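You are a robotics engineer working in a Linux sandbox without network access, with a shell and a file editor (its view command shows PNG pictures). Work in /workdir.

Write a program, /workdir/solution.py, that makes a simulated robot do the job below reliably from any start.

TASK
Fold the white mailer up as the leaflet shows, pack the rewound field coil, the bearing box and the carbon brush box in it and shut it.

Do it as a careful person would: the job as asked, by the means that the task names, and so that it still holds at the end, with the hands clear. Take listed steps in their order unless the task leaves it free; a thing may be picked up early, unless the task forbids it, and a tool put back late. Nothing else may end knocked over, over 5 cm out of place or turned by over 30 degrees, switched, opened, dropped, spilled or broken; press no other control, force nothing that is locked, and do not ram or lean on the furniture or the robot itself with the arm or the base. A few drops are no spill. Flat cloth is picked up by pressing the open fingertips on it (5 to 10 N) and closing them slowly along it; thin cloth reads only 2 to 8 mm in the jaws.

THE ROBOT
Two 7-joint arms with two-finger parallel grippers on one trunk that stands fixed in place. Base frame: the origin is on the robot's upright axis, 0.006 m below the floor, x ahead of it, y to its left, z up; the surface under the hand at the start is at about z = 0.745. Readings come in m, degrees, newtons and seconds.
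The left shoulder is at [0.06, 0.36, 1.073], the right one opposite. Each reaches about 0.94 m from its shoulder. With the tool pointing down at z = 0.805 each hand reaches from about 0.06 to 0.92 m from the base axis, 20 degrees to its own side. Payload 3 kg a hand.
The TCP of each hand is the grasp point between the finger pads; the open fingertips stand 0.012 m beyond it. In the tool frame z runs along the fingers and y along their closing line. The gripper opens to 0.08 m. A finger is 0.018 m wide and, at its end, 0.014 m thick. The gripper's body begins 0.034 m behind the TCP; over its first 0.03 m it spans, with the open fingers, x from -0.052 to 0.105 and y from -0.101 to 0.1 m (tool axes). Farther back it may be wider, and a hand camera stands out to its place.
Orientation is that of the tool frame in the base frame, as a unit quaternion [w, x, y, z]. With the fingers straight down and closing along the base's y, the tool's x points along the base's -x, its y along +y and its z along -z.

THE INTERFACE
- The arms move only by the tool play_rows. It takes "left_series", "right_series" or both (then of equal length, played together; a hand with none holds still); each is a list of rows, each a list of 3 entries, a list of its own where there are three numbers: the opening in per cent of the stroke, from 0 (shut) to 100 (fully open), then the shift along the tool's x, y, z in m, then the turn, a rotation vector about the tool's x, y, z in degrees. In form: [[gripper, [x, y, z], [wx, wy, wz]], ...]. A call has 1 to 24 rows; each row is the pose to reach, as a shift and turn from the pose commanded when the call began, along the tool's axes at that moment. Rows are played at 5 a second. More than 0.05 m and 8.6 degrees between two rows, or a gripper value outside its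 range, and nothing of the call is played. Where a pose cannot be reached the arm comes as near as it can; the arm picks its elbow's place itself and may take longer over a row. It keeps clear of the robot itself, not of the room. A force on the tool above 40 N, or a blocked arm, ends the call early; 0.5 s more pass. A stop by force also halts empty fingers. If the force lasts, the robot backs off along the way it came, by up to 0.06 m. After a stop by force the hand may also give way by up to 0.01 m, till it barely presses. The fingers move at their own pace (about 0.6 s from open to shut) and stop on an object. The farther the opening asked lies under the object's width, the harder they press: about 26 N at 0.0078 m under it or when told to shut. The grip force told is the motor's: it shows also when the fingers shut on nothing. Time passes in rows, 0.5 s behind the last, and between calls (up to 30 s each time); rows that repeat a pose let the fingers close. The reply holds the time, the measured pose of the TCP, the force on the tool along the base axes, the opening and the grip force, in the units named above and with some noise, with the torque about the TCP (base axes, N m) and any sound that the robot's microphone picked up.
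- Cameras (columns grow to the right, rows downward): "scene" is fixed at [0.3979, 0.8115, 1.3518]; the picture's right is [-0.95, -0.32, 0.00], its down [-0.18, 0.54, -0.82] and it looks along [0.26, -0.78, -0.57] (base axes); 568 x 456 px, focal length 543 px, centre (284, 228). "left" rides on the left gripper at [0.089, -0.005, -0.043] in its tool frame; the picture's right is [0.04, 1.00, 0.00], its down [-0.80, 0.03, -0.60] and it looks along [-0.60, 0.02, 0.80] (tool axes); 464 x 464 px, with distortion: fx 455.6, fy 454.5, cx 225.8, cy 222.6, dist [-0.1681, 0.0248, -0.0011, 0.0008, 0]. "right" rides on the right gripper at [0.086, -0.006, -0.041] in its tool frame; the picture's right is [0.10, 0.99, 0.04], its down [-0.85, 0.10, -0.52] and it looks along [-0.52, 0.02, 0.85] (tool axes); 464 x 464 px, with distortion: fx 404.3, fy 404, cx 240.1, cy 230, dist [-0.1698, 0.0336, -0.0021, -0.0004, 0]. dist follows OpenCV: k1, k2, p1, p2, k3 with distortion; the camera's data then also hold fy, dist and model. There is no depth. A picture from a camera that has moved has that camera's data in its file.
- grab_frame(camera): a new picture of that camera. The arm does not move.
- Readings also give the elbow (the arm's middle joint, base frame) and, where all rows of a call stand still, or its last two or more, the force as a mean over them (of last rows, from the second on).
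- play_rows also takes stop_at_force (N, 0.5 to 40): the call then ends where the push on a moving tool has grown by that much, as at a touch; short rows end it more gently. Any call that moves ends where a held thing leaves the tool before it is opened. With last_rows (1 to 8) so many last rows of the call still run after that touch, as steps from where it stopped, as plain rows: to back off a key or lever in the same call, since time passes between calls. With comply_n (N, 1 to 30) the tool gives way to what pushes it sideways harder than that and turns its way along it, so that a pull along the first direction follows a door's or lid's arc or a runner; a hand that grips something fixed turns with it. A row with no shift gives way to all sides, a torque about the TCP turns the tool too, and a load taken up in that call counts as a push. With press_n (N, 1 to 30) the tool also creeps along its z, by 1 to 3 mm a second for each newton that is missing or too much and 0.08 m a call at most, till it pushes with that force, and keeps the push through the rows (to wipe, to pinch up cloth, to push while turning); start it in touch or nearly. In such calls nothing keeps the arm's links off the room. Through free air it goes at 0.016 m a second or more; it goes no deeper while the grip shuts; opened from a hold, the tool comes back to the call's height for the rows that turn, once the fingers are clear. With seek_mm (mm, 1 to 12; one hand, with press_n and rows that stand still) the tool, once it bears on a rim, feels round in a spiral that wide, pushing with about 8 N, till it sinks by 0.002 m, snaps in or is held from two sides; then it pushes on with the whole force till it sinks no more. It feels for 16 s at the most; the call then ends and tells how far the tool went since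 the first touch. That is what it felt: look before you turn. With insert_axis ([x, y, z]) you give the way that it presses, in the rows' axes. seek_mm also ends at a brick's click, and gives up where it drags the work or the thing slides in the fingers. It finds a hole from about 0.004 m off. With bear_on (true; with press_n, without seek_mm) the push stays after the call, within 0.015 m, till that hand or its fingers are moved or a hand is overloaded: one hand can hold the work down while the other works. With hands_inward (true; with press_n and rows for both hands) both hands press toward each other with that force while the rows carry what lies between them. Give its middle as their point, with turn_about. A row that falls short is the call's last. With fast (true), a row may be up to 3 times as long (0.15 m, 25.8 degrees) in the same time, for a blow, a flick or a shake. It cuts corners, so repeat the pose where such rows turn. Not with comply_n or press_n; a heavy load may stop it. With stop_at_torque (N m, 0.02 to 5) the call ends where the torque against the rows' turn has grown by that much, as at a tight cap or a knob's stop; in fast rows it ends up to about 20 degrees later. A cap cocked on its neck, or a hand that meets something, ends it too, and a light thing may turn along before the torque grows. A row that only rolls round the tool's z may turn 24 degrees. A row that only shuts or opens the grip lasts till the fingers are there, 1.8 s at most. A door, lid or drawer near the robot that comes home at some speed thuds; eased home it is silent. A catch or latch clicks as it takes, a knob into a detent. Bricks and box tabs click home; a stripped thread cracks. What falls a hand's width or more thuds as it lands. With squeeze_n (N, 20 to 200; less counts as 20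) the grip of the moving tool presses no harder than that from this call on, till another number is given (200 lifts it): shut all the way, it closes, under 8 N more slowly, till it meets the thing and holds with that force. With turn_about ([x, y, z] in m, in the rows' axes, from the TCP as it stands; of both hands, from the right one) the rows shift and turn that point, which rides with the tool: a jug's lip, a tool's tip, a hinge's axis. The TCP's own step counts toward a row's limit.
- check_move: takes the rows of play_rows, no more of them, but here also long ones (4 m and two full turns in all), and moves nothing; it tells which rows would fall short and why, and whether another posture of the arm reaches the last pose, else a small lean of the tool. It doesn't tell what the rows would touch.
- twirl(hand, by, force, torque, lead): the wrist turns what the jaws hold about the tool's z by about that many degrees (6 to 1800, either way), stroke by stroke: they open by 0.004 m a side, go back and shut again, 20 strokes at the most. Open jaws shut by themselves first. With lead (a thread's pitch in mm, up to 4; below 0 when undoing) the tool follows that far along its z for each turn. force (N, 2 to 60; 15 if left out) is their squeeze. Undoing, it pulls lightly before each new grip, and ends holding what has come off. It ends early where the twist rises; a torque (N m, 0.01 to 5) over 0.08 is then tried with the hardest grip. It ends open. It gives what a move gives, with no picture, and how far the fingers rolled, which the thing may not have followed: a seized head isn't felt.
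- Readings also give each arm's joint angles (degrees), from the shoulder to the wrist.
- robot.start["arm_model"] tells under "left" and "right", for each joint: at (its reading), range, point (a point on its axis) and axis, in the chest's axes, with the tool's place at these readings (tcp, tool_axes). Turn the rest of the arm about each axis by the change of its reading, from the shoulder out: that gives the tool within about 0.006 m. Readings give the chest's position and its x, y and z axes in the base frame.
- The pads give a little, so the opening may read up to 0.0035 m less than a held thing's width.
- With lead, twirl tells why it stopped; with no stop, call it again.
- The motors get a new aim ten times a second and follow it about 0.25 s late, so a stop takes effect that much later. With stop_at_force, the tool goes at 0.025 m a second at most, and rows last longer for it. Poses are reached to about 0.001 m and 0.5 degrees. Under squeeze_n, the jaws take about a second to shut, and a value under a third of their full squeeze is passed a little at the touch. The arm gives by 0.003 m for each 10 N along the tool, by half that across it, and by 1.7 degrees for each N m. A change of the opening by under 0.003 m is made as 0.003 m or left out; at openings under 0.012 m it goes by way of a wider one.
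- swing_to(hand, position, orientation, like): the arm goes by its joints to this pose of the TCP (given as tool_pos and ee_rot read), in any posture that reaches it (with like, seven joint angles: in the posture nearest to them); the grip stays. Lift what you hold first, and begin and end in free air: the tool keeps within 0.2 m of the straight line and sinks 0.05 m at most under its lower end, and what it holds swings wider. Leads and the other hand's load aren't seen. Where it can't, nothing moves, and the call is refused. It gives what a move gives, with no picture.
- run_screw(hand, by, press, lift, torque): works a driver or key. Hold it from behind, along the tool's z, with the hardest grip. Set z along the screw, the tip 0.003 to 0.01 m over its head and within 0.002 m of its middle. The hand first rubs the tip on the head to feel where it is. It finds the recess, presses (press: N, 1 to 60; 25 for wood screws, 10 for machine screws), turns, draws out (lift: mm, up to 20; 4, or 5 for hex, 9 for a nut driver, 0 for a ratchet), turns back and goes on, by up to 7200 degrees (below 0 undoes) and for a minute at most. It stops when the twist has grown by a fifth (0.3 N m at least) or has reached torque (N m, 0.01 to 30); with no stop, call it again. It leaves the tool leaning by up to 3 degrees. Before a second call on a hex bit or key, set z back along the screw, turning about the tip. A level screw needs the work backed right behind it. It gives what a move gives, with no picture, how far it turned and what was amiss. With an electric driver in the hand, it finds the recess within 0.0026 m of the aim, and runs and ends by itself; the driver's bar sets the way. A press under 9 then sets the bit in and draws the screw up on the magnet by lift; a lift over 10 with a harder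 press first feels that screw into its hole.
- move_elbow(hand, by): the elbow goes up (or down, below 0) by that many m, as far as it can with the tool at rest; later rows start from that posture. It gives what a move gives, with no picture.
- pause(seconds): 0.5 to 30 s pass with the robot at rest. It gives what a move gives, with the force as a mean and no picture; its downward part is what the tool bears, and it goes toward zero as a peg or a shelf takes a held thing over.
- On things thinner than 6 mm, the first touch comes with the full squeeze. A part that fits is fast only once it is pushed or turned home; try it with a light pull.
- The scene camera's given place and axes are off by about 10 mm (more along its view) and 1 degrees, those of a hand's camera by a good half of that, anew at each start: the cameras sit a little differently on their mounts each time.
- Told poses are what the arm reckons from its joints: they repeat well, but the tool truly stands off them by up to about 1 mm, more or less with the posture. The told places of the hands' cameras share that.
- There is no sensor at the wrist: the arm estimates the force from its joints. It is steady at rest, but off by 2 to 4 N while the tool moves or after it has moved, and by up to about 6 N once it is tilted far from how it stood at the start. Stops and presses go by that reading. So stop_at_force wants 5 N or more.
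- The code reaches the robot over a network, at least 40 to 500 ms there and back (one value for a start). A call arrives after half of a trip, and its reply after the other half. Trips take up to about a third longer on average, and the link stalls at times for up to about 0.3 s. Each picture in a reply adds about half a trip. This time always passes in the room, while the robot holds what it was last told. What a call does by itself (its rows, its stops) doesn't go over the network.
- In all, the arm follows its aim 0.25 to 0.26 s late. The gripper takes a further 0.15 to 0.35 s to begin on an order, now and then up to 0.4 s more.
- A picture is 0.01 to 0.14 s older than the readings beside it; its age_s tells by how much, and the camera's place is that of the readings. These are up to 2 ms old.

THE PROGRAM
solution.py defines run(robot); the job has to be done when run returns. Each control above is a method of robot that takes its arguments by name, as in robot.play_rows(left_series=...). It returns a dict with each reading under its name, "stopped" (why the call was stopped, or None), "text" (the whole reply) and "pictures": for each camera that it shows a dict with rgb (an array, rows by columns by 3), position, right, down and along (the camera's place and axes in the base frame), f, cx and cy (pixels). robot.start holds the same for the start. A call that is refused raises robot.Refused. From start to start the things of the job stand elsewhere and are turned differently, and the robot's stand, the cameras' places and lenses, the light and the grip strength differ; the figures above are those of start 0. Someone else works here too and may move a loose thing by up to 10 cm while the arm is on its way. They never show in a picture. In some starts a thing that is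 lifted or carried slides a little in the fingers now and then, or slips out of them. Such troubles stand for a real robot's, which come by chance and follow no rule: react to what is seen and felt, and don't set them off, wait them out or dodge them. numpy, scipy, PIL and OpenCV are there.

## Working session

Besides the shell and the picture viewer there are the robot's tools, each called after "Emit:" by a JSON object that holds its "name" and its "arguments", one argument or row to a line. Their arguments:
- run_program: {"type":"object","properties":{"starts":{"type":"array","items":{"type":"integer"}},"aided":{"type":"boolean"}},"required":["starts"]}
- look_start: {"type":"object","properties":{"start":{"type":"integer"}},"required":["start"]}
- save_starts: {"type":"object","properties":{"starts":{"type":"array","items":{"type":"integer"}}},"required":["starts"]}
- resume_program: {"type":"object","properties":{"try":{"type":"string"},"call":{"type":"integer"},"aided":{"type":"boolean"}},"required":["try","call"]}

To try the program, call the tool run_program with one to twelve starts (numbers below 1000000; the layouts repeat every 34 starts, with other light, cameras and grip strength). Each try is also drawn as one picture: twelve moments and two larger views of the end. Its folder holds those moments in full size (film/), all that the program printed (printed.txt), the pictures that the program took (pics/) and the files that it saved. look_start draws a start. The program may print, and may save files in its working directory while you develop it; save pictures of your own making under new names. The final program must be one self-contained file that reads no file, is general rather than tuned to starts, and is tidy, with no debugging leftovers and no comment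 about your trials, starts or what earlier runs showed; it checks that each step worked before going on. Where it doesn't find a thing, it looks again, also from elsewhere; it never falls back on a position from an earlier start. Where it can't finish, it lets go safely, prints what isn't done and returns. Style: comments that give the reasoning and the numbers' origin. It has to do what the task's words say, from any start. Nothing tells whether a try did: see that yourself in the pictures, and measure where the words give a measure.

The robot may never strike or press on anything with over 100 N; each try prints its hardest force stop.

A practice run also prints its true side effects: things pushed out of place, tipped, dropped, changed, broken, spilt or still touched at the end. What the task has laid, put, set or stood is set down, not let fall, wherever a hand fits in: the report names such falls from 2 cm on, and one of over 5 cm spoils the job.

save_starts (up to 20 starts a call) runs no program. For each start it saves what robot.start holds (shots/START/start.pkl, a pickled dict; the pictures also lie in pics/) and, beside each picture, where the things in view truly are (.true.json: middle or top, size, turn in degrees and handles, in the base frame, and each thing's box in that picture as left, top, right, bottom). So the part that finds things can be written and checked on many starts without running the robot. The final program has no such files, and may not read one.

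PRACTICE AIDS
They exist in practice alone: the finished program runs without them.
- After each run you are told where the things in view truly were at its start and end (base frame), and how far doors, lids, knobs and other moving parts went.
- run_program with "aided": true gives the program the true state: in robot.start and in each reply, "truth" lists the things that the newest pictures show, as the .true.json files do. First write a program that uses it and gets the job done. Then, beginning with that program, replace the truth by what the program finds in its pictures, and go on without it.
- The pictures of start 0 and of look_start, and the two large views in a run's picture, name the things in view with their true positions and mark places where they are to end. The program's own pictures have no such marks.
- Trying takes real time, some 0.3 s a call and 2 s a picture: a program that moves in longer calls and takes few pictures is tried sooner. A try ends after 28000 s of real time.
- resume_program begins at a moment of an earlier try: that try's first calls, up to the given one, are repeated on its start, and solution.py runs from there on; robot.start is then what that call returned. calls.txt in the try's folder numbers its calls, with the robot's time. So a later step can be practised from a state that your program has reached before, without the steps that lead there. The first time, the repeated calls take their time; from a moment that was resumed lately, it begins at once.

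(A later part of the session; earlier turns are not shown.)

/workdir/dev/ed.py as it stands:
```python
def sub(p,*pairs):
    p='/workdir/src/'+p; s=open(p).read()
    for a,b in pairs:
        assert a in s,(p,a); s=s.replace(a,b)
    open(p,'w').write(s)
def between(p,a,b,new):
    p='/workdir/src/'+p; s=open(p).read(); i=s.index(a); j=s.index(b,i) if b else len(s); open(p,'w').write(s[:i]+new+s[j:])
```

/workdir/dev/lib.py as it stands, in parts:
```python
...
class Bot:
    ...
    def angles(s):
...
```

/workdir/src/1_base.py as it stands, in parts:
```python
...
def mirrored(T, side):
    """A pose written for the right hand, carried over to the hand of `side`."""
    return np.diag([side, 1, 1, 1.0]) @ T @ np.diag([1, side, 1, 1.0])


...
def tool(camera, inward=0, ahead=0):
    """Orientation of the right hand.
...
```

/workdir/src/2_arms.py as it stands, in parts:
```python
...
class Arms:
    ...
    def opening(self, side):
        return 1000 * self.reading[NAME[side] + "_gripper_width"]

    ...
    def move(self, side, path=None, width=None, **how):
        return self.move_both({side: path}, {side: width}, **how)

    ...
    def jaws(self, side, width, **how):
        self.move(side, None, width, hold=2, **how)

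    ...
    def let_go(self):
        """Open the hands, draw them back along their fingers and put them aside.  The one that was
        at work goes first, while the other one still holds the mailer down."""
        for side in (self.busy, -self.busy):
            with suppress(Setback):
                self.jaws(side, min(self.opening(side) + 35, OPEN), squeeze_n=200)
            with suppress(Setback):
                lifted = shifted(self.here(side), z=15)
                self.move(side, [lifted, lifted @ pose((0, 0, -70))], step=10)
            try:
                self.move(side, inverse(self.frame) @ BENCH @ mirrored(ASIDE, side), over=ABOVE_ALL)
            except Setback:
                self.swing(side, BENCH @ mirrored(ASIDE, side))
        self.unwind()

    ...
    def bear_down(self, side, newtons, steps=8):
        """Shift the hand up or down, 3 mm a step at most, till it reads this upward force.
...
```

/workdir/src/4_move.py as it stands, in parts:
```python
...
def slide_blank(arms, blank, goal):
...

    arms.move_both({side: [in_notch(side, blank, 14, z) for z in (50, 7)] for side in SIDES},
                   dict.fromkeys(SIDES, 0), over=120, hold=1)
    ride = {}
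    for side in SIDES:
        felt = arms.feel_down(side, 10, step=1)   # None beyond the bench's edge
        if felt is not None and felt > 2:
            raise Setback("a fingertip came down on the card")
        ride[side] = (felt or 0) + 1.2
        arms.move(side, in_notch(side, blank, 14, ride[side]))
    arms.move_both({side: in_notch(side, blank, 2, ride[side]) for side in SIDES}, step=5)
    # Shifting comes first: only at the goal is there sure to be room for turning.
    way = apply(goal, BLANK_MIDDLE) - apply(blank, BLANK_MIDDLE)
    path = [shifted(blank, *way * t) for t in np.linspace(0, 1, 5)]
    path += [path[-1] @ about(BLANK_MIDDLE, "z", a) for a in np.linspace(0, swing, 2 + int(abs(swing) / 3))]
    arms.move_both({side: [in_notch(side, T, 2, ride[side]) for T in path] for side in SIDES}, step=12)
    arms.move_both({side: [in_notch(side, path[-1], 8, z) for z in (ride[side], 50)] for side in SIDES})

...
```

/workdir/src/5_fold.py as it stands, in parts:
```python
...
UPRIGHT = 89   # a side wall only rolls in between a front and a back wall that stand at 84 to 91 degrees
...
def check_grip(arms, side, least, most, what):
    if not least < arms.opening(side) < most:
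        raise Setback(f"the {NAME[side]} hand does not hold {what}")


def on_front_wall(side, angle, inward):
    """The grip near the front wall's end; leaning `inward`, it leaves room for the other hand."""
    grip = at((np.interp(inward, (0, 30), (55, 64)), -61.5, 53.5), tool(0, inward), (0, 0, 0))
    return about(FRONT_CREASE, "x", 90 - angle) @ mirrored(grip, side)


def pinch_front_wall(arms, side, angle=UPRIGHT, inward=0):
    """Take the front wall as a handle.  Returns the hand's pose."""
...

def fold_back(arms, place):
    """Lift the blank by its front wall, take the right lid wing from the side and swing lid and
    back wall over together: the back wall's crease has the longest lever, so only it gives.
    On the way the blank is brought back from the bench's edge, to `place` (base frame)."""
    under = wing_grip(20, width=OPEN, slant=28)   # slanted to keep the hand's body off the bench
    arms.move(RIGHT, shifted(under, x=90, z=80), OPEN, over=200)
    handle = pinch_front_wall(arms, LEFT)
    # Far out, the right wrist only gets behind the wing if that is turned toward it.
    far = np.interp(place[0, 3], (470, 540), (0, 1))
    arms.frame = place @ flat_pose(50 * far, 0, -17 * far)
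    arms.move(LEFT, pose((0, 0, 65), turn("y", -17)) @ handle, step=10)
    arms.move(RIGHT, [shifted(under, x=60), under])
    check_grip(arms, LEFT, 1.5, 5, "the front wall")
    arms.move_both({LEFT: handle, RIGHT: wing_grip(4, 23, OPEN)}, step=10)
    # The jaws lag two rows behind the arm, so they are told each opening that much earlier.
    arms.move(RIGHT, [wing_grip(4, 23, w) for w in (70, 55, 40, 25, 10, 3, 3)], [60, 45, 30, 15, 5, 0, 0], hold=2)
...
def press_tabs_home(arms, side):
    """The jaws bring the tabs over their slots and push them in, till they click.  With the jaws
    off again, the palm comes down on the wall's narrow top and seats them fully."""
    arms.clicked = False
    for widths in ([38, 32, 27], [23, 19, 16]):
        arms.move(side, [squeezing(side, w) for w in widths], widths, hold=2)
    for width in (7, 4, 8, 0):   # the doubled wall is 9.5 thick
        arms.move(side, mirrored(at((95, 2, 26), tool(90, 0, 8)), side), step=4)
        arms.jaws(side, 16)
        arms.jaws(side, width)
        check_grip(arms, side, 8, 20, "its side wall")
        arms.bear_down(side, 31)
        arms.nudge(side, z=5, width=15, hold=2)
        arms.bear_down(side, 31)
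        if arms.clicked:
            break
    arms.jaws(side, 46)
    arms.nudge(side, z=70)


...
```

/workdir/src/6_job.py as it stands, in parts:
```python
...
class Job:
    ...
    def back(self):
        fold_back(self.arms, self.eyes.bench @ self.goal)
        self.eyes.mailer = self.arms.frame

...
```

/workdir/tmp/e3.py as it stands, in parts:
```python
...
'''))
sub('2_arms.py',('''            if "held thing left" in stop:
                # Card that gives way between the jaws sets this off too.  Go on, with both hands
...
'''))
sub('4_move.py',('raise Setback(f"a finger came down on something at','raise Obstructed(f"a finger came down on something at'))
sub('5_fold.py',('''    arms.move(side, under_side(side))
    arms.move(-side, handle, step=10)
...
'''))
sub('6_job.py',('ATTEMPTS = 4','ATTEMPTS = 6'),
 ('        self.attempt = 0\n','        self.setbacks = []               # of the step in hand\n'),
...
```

```bash
cd /workdir && cat > dev/clicks.py <<'E'
import re,sys,glob
for d in sys.argv[1:]:
    o='';on=False
    for l in open(d+'/out.txt'):
        if 'roll_over' in l: on=True
        if l.startswith('==') and on: on=False; o+='\n    '
        if not on: continue
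        if 'click' in l: o+=' *'
        if 'passed its limit' in l: o+=' STOP'
        m=re.search(r'(press_tabs_home|bear_down):\d+ ([LR])\[(-?\d+),(-?\d+),(-?\d+) F(-?\d+),(-?\d+),(-?\d+) g([\d.]+)',l)
        ms=[m for m in re.finditer(r'([LR])\[(-?\d+),(-?\d+),(-?\d+) F(-?\d+),(-?\d+),(-?\d+) g([\d.]+)(/\d+)?',l) if float(m[8])<16.5 and int(m[4])<35]
        if m and ms:
            k=ms[0]
            o+=(f' {k[7]}@{k[4]}' if m[1]=='bear_down' else f' [{float(k[8]):.0f}{k[9] or ""}]')
            t=re.search(r'[lr]t=(\d+)',l)
            if t: o+=f't{t[1]}'
    print(d[-11:],o.strip())
E
python3 dev/clicks.py runs/094_* runs/088_* runs/087_*
```

```text
094_start44 
094_start45 [16/5]t73 [15]t78 [15] [10/23] 6@26 15@26 * 21@26 28@25 28@24t80 26@22t84 29@22t87 32@21t90 [16] 26@21 31@21
     [16]t79 [16] [10/24] 8@26 15@26 * 22@27 29@26 STOP 27@23t83 STOP
094_start46 [16/3]t72 [15]t79 [15] [10/10] 7@26 * 15@26 22@26 23@23t82 28@23 30@22t87 [16] 22@22 30@22t90
     [16/5]t72 [15]t78 [15] [9/22] 8@26 15@26 * 23@26 24@22t86 27@22 29@22t89 [16] 23@22 30@22
094_start47 [16/5]t72 [15]t77 [15] [9/26] 5@26 13@26 19@25 * 26@25t80 25@23t84 28@22 30@22t89 [16] 23@22 30@22
     [16/3]t76 [15]t80 [15] * [9/27] 4@25 11@25 18@25 25@25 STOP 28@22t86 STOP
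094_start48 [16/4]t74 [15]t78 [15] [9/26] 7@26 14@26 21@26 * 28@26t80 25@23 28@23 30@23 [16]t90 23@22 30@22
     [16/2]t79 [16] [16] * [9/26] 9@26 16@26 22@26 29@26 [16]t90 16@22 21@22 27@22 30@22
094_start49 [16] [16] [9/14] 7@26 14@25t77 * 17@24t80 22@23 31@23 [16]t88 20@21 28@21 33@21
     [16/5]t74 [10/9] * 7@26 11@24 15@23t82 23@22t85 29@22t90 33@22 [14] 25@22 31@22
088_start34 [16/8]t72 [16]t77 [16] [9/20] 9@26 16@26 * 24@26t80 25@23 29@23 31@23 [16]t89 24@22 28@21 31@21
     [16/5]t72 [9/20] 7@26 15@26 * 21@26 23@23t82 28@22 30@22 [16]t89 22@21 29@21
088_start35 [16] [16] [10/22]t74 4@26 12@26 * 16@24t81 20@23 25@23 29@22t87 31@22 [14]t90 25@22 32@22
     [15] [15] [9/13] 7@26 11@25t78 * 13@24t81 18@23 26@23 29@22t90 30@22 [15] 25@22 30@22
088_start36 [16/4]t73 [15]t77 [15] [9/22] 7@26 15@26 * 22@25t80 22@23 28@23t84 30@22t89 [16] 23@22 29@22
     [16] [16] [9/23]t72 7@26 14@26 21@26t75 * 21@22t84 28@22 29@22t89 [16] 23@21 30@21
088_start37 [16/7]t71 [9/26] 6@26 13@26 20@25 * 27@25t80 29@25 [15]t88 19@22 24@22 31@22
     [16/4] [15] [15] [10/16]t80 7@26 * 13@26 18@25 20@23t84 27@23 29@23 31@22t90 [16] 25@22 30@22
088_start38 [15/9]t70 [16]t76 [16] [9/20] 10@26 18@26 * 20@23t80 26@23 29@22 31@22t84 [16]t89 23@21 31@21
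     [16/5]t73 [14]t78 [14] [10/21] 9@26 * 17@26 25@26 22@22t84 28@22 30@21t89 [16] 22@21 30@21
088_start39 [16/2] [15] [15] [10/11]t79 7@26 * 13@26 14@22 19@22 26@21t88 30@21 [14] 24@21 30@21
     [16/3] [16]t80 [16] * [10/13] 8@26 15@26 15@23 22@23 28@22t90 30@22 [14] 25@22 30@22
088_start41 [15]t79 [15] [10/8] 5@26 * 10@24 13@23t81 21@23 25@22t89 30@22 [15] 25@22 30@22
     [15] [15] [9/9]t72 7@26 * 11@25t81 13@23 19@23 26@22t87 31@22t90 [16] 25@21 31@21
088_start43 [16/2]t75 [16]t79 [16] * [10/22] 8@26 16@26 19@23 27@23t82 28@22t87 32@22t90 [16] 25@22 30@22
     [16] [16] [9/11] 8@26 * 12@25t81 14@23 22@23 28@22t89 30@22 [16] 24@22 32@22
087_start20 [16/4]t74 [14]t78 [14] [9/19] 8@26 15@26 * 22@25 23@23t83 28@22t90 30@22 [14] 24@22 32@22
     [16/4]t71 [15]t79 [15] * [9/11] 8@26 12@25 9@23 18@23 23@22t89 30@22 [16] 24@22 32@22
087_start21 [16/4] [15]t79 [15] * [10/11] 6@26 12@26 14@23 22@23 29@22t90 31@22 [16] 25@22 29@22
     [16/4]t74 [15]t79 [15] [10/13] 7@26 * 14@26 16@23 18@22t82 26@22 29@21t89 31@21 [16] 25@21 30@21
087_start22 [16] [16] [9/26] 4@25 12@25 20@25 * 23@23t84 27@22 31@22t89 [15] 24@22 31@22
     [16/4]t76 [15]t79 [15] * [10/13] 6@26 13@26 13@23 20@23 26@22t88 30@22 [16] 25@22 30@22
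087_start42 [16] [16] [9/24] 8@27 15@27 22@27t73 * 23@23t82 28@22 29@22t85 30@22t89 [14] 23@22 30@21
     [16/4]t75 [15]t79 [15] [10/12] 7@26 * 14@26 16@24 18@23t83 26@22 29@22t90 30@22 [16] 26@22 30@22
087_start51 [16] [16] [9/9] 7@26t72 * 12@24t80 15@23 23@23 27@22t89 30@22 [14] 24@22 32@22
     [16/4]t74 * [10/7] 7@26 7@23 13@23 20@23t83 25@22t90 30@21 [15] 25@22 30@22
```

```bash
cd /workdir && cat > tmp/e4.py <<'E'
import sys; sys.path.insert(0,'dev')
from ed import *
sub('2_arms.py',('''                self.jaws(side, min(self.opening(side) + 35, OPEN), squeeze_n=200)
''','''                self.move(side, hold=1, squeeze_n=200)
                if self.opening(side) > 1:   # empty fingers stay shut, or they might catch an edge beside them
                    self.jaws(side, min(self.opening(side) + 35, OPEN))
'''))
sub('4_move.py',('''        ride[side] = (felt or 0) + 1.2
''','''        ride[side] = 1.7 if felt is None else felt + 1.3   # about half the card's thickness
'''))
between('5_fold.py','    for width in (7, 4, 8, 0):','        if arms.clicked:','''    level = mirrored(at((95, 2, 26), tool(90, 0, 8)), side)
    for width in (7, 4, 8, 0):   # the doubled wall is 9.5 thick
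        arms.move(side, level, step=4)
        arms.jaws(side, 16)
        arms.jaws(side, width)
        check_grip(arms, side, 8, 20, "its side wall")
        for _ in range(6):
            if not arms.clicked:
                arms.bear_down(side, 31, 1)
        arms.move(side, level, 15, hold=2)
        arms.bear_down(side, 31)
''')
sub('5_fold.py',('def fold_back(arms, place):','def fold_back(arms, angles, place):'),
 ('''    handle = pinch_front_wall(arms, LEFT)
    # Far out''','''    pinch_front_wall(arms, LEFT, min(angles["front"] + 22, UPRIGHT))   # the jaws draw it up by that much
    handle = on_front_wall(LEFT, UPRIGHT, 0)
    # Far out'''))
sub('6_job.py',('fold_back(self.arms, self.eyes.bench','fold_back(self.arms, self.eyes.angles, self.eyes.bench'))
E
python3 tmp/e4.py; ./res 094_start44 145 6 15; grep -h -A4 "fold_front:3[56]" runs/08[078]*/out.txt runs/094*/out.txt | grep watch | grep -o " F=[0-9()]*" | sort | uniq -c
```

```text
      1  F=59
      3  F=68
      2  F=69
```

Emit:
{"name": "resume_program", "arguments": {
  "try": "094_start44",
  "call": 145,
  "aided": true
}}

```text
start 44: the program ran to its end; ended at 927 s after 254 calls; force stops 2, the hardest at 40 N; side effects: none; picture: runs/095_start44/film.png
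truly, at the start (base frame, m): white mailer middle [0.647, 0.041, 0.749], turned 54.0 degrees; rewound field coil middle [0.789, -0.207, 0.757], turned -157.0 degrees; white mailer inside top [0.644, 0.043, 0.751], turned 54.0 degrees; bearing box middle [0.786, 0.26, 0.756], turned -150.0 degrees; carbon brush box middle [0.69, -0.367, 0.757], turned -164.0 degrees; white mailer right lid wing middle [0.564, 0.24, 0.749], turned to -0.0 degrees (shut 90.0, open 0.0); white mailer lid middle [0.499, 0.15, 0.749], turned to -0.0 degrees (shut 90.0, open 0.0); white mailer right back ear middle [0.646, 0.193, 0.749], turned to -0.0 degrees (shut 90.0, open 0.0); white mailer tuck flap middle [0.428, 0.202, 0.749], turned to 0.0 degrees (shut 90.0, open 0.0); white mailer back wall middle [0.572, 0.096, 0.749], turned to -0.0 degrees (shut 90.0, open 0.0); white mailer left inner wall middle [0.529, -0.12, 0.749], turned to -0.0 degrees (shut 90.0, open 0.0); white mailer right outer wall middle [0.724, 0.145, 0.749], turned to -0.0 degrees (shut 90.0, open 0.0); white mailer left lid wing middle [0.432, 0.062, 0.749], turned to -0.0 degrees (shut 90.0, open 0.0); white mailer left front ear middle [0.648, -0.112, 0.749], turned to -0.0 degrees (shut 90.0, open 0.0); white mailer left wall top middle [0.549, -0.092, 0.749], turned to -0.0 degrees (shut 90.0, open 0.0); white mailer right wall top middle [0.745, 0.173, 0.749], turned to -0.0 degrees (shut 90.0, open 0.0)
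truly, at the end (base frame, m): white mailer left wall top middle [0.559, 0.101, 0.812], turned to 90.2 degrees (shut 90.0, open 0.0); white mailer right wall top middle [0.567, -0.089, 0.812], turned to 90.3 degrees (shut 90.0, open 0.0); white mailer left lid wing middle [0.559, 0.091, 0.787], turned to 93.8 degrees (shut 90.0, open 0.0); white mailer right lid wing middle [0.567, -0.078, 0.787], turned to 97.1 degrees (shut 90.0, open 0.0); white mailer left outer wall middle [0.559, 0.104, 0.781], turned to 89.6 degrees (shut 90.0, open 0.0); white mailer right outer wall middle [0.567, -0.092, 0.781], turned to 89.6 degrees (shut 90.0, open 0.0); white mailer left inner wall middle [0.559, 0.097, 0.781], turned to 89.2 degrees (shut 90.0, open 0.0); white mailer right inner wall middle [0.567, -0.085, 0.781], turned to 89.1 degrees (shut 90.0, open 0.0); white mailer lid middle [0.563, 0.006, 0.81], turned to 91.0 degrees (shut 90.0, open 0.0); white mailer front wall middle [0.501, 0.003, 0.781], turned to 89.2 degrees (shut 90.0, open 0.0); white mailer tuck flap middle [0.504, 0.003, 0.78], turned to 88.6 degrees (shut 90.0, open 0.0); white mailer back wall middle [0.624, 0.009, 0.781], turned to 91.2 degrees (shut 90.0, open 0.0)
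truly, parts that move: white mailer right lid wing turns from 90 (shut) to 0 (open) degrees: -0 at the start, -0.7 to 172 on the way, 97.1 at the end; white mailer lid turns from 90 (shut) to 0 (open) degrees: -0 at the start, -0.8 to 91 on the way, 91 at the end; white mailer right back ear turns from 90 (shut) to 0 (open) degrees: -0 at the start, -0.8 to 129.2 on the way, 89.6 at the end; white mailer tuck flap turns from 90 (shut) to 0 (open) degrees: 0 at the start, 0 to 113.8 on the way, 88.6 at the end; white mailer back wall turns from 90 (shut) to 0 (open) degrees: -0 at the start, -0 to 91.6 on the way, 91.2 at the end; white mailer left inner wall turns from 90 (shut) to 0 (open) degrees: -0 at the start, -0 to 105.7 on the way, 89.2 at the end; white mailer right outer wall turns from 90 (shut) to 0 (open) degrees: -0 at the start, -4.1 to 92.4 on the way, 89.6 at the end; white mailer left lid wing turns from 90 (shut) to 0 (open) degrees: -0 at the start, -0 to 172 on the way, 93.8 at the end
```

```bash
cd /workdir && ./sm 1; python3 dev/clicks.py runs/095*
```

```text
/workdir/runs/095_start44/
== 170 watch q0.69 1s moved -5,-3,-0d err 0.1,0.0,-0.4/0.4 B=61 rfe=0(11)
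== 183 watch q0.76 1s moved 0,1,0d err 0.0,0.0,-0.4/0.3 F=54 B=51 rfe=70 rbe=69
== 196 watch q0.79 2s moved 1,4,-1d err 0.3,0.1,-0.4/0.1 lfe=81(77) lbe=72
== 215 watch q0.74 2s moved -1,-1,0d err 0.6,0.6,-0.4/-0.2 F=62 lfe=81(76) ro=47
== 222 watch q0.79 1s moved 0,1,0d err 0.7,-0.3,-0.4/0.7 lfe=81(76)
   ! 253 {'heard': 'click, click'}
== 268 watch q0.68 2s moved -1,0,-0d err 0.4,0.1,-0.4/-0.1 F=90 B=89 lfe=81(77) lbe=72(67) rfe=90 rbe=90 ro=90 rt=90 ri=90
   ! 293 {'heard': 'click, click'}
== 306 watch q0.67 2s moved 0,1,0d err 0.6,-2.0,-0.4/-0.2 lfe=90 lbe=90 lo=91 lt=90 li=90
== 358 watch q0.73 0s moved 0,0,-0d err 0.5,-2.1,-0.4/-0.2 
== 399 watch q0.86 1s moved 0,2,-0d err 0.9,-0.4,-0.4/1.0 L=91 T=90 lw=90 rw=90(97)
095_start44 [15/23]t77 [16] [16] [10/15] 6@26 13@26t80 * 14@23 [16] 2@23 7@23 13@23t84 18@22t89 26@22 30@22
     [16/5]t74 [10/7] * 6@26 [16] 1@23 8@23 11@23t88 17@22 22@22 29@22
```

```bash
cd /workdir; ls runs | tail -3; ./su 1; grep -n "for _ in range(6)" -B8 -A10 src/5_fold.py; grep -n "empty fingers" -B6 -A4 src/2_arms.py
```

```text
094_start48
094_start49
095_start44
095_start44 rw=97
201-    for widths in ([38, 32, 27], [23, 19, 16]):
202-        arms.move(side, [squeezing(side, w) for w in widths], widths, hold=2)
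203-    level = mirrored(at((95, 2, 26), tool(90, 0, 8)), side)
204-    for width in (7, 4, 8, 0):   # the doubled wall is 9.5 thick
205-        arms.move(side, level, step=4)
206-        arms.jaws(side, 16)
207-        arms.jaws(side, width)
208-        check_grip(arms, side, 8, 20, "its side wall")
209:        for _ in range(6):
210-            if not arms.clicked:
211-                arms.bear_down(side, 31, 1)
212-        arms.move(side, level, 15, hold=2)
213-        arms.bear_down(side, 31)
214-        if arms.clicked:
215-            break
216-    arms.jaws(side, 46)
217-    arms.nudge(side, z=70)
218-
219-
141-    def let_go(self):
142-        """Open the hands, draw them back along their fingers and put them aside.  The one that was
143-        at work goes first, while the other one still holds the mailer down."""
144-        for side in (self.busy, -self.busy):
145-            with suppress(Setback):
146-                self.move(side, hold=1, squeeze_n=200)
147:                if self.opening(side) > 1:   # empty fingers stay shut, or they might catch an edge beside them
148-                    self.jaws(side, min(self.opening(side) + 35, OPEN))
149-            with suppress(Setback):
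150-                lifted = shifted(self.here(side), z=15)
151-                self.move(side, [lifted, lifted @ pose((0, 0, -70))], step=10)
```

```bash
cd /workdir && ./full
```

```text
(no output)
```

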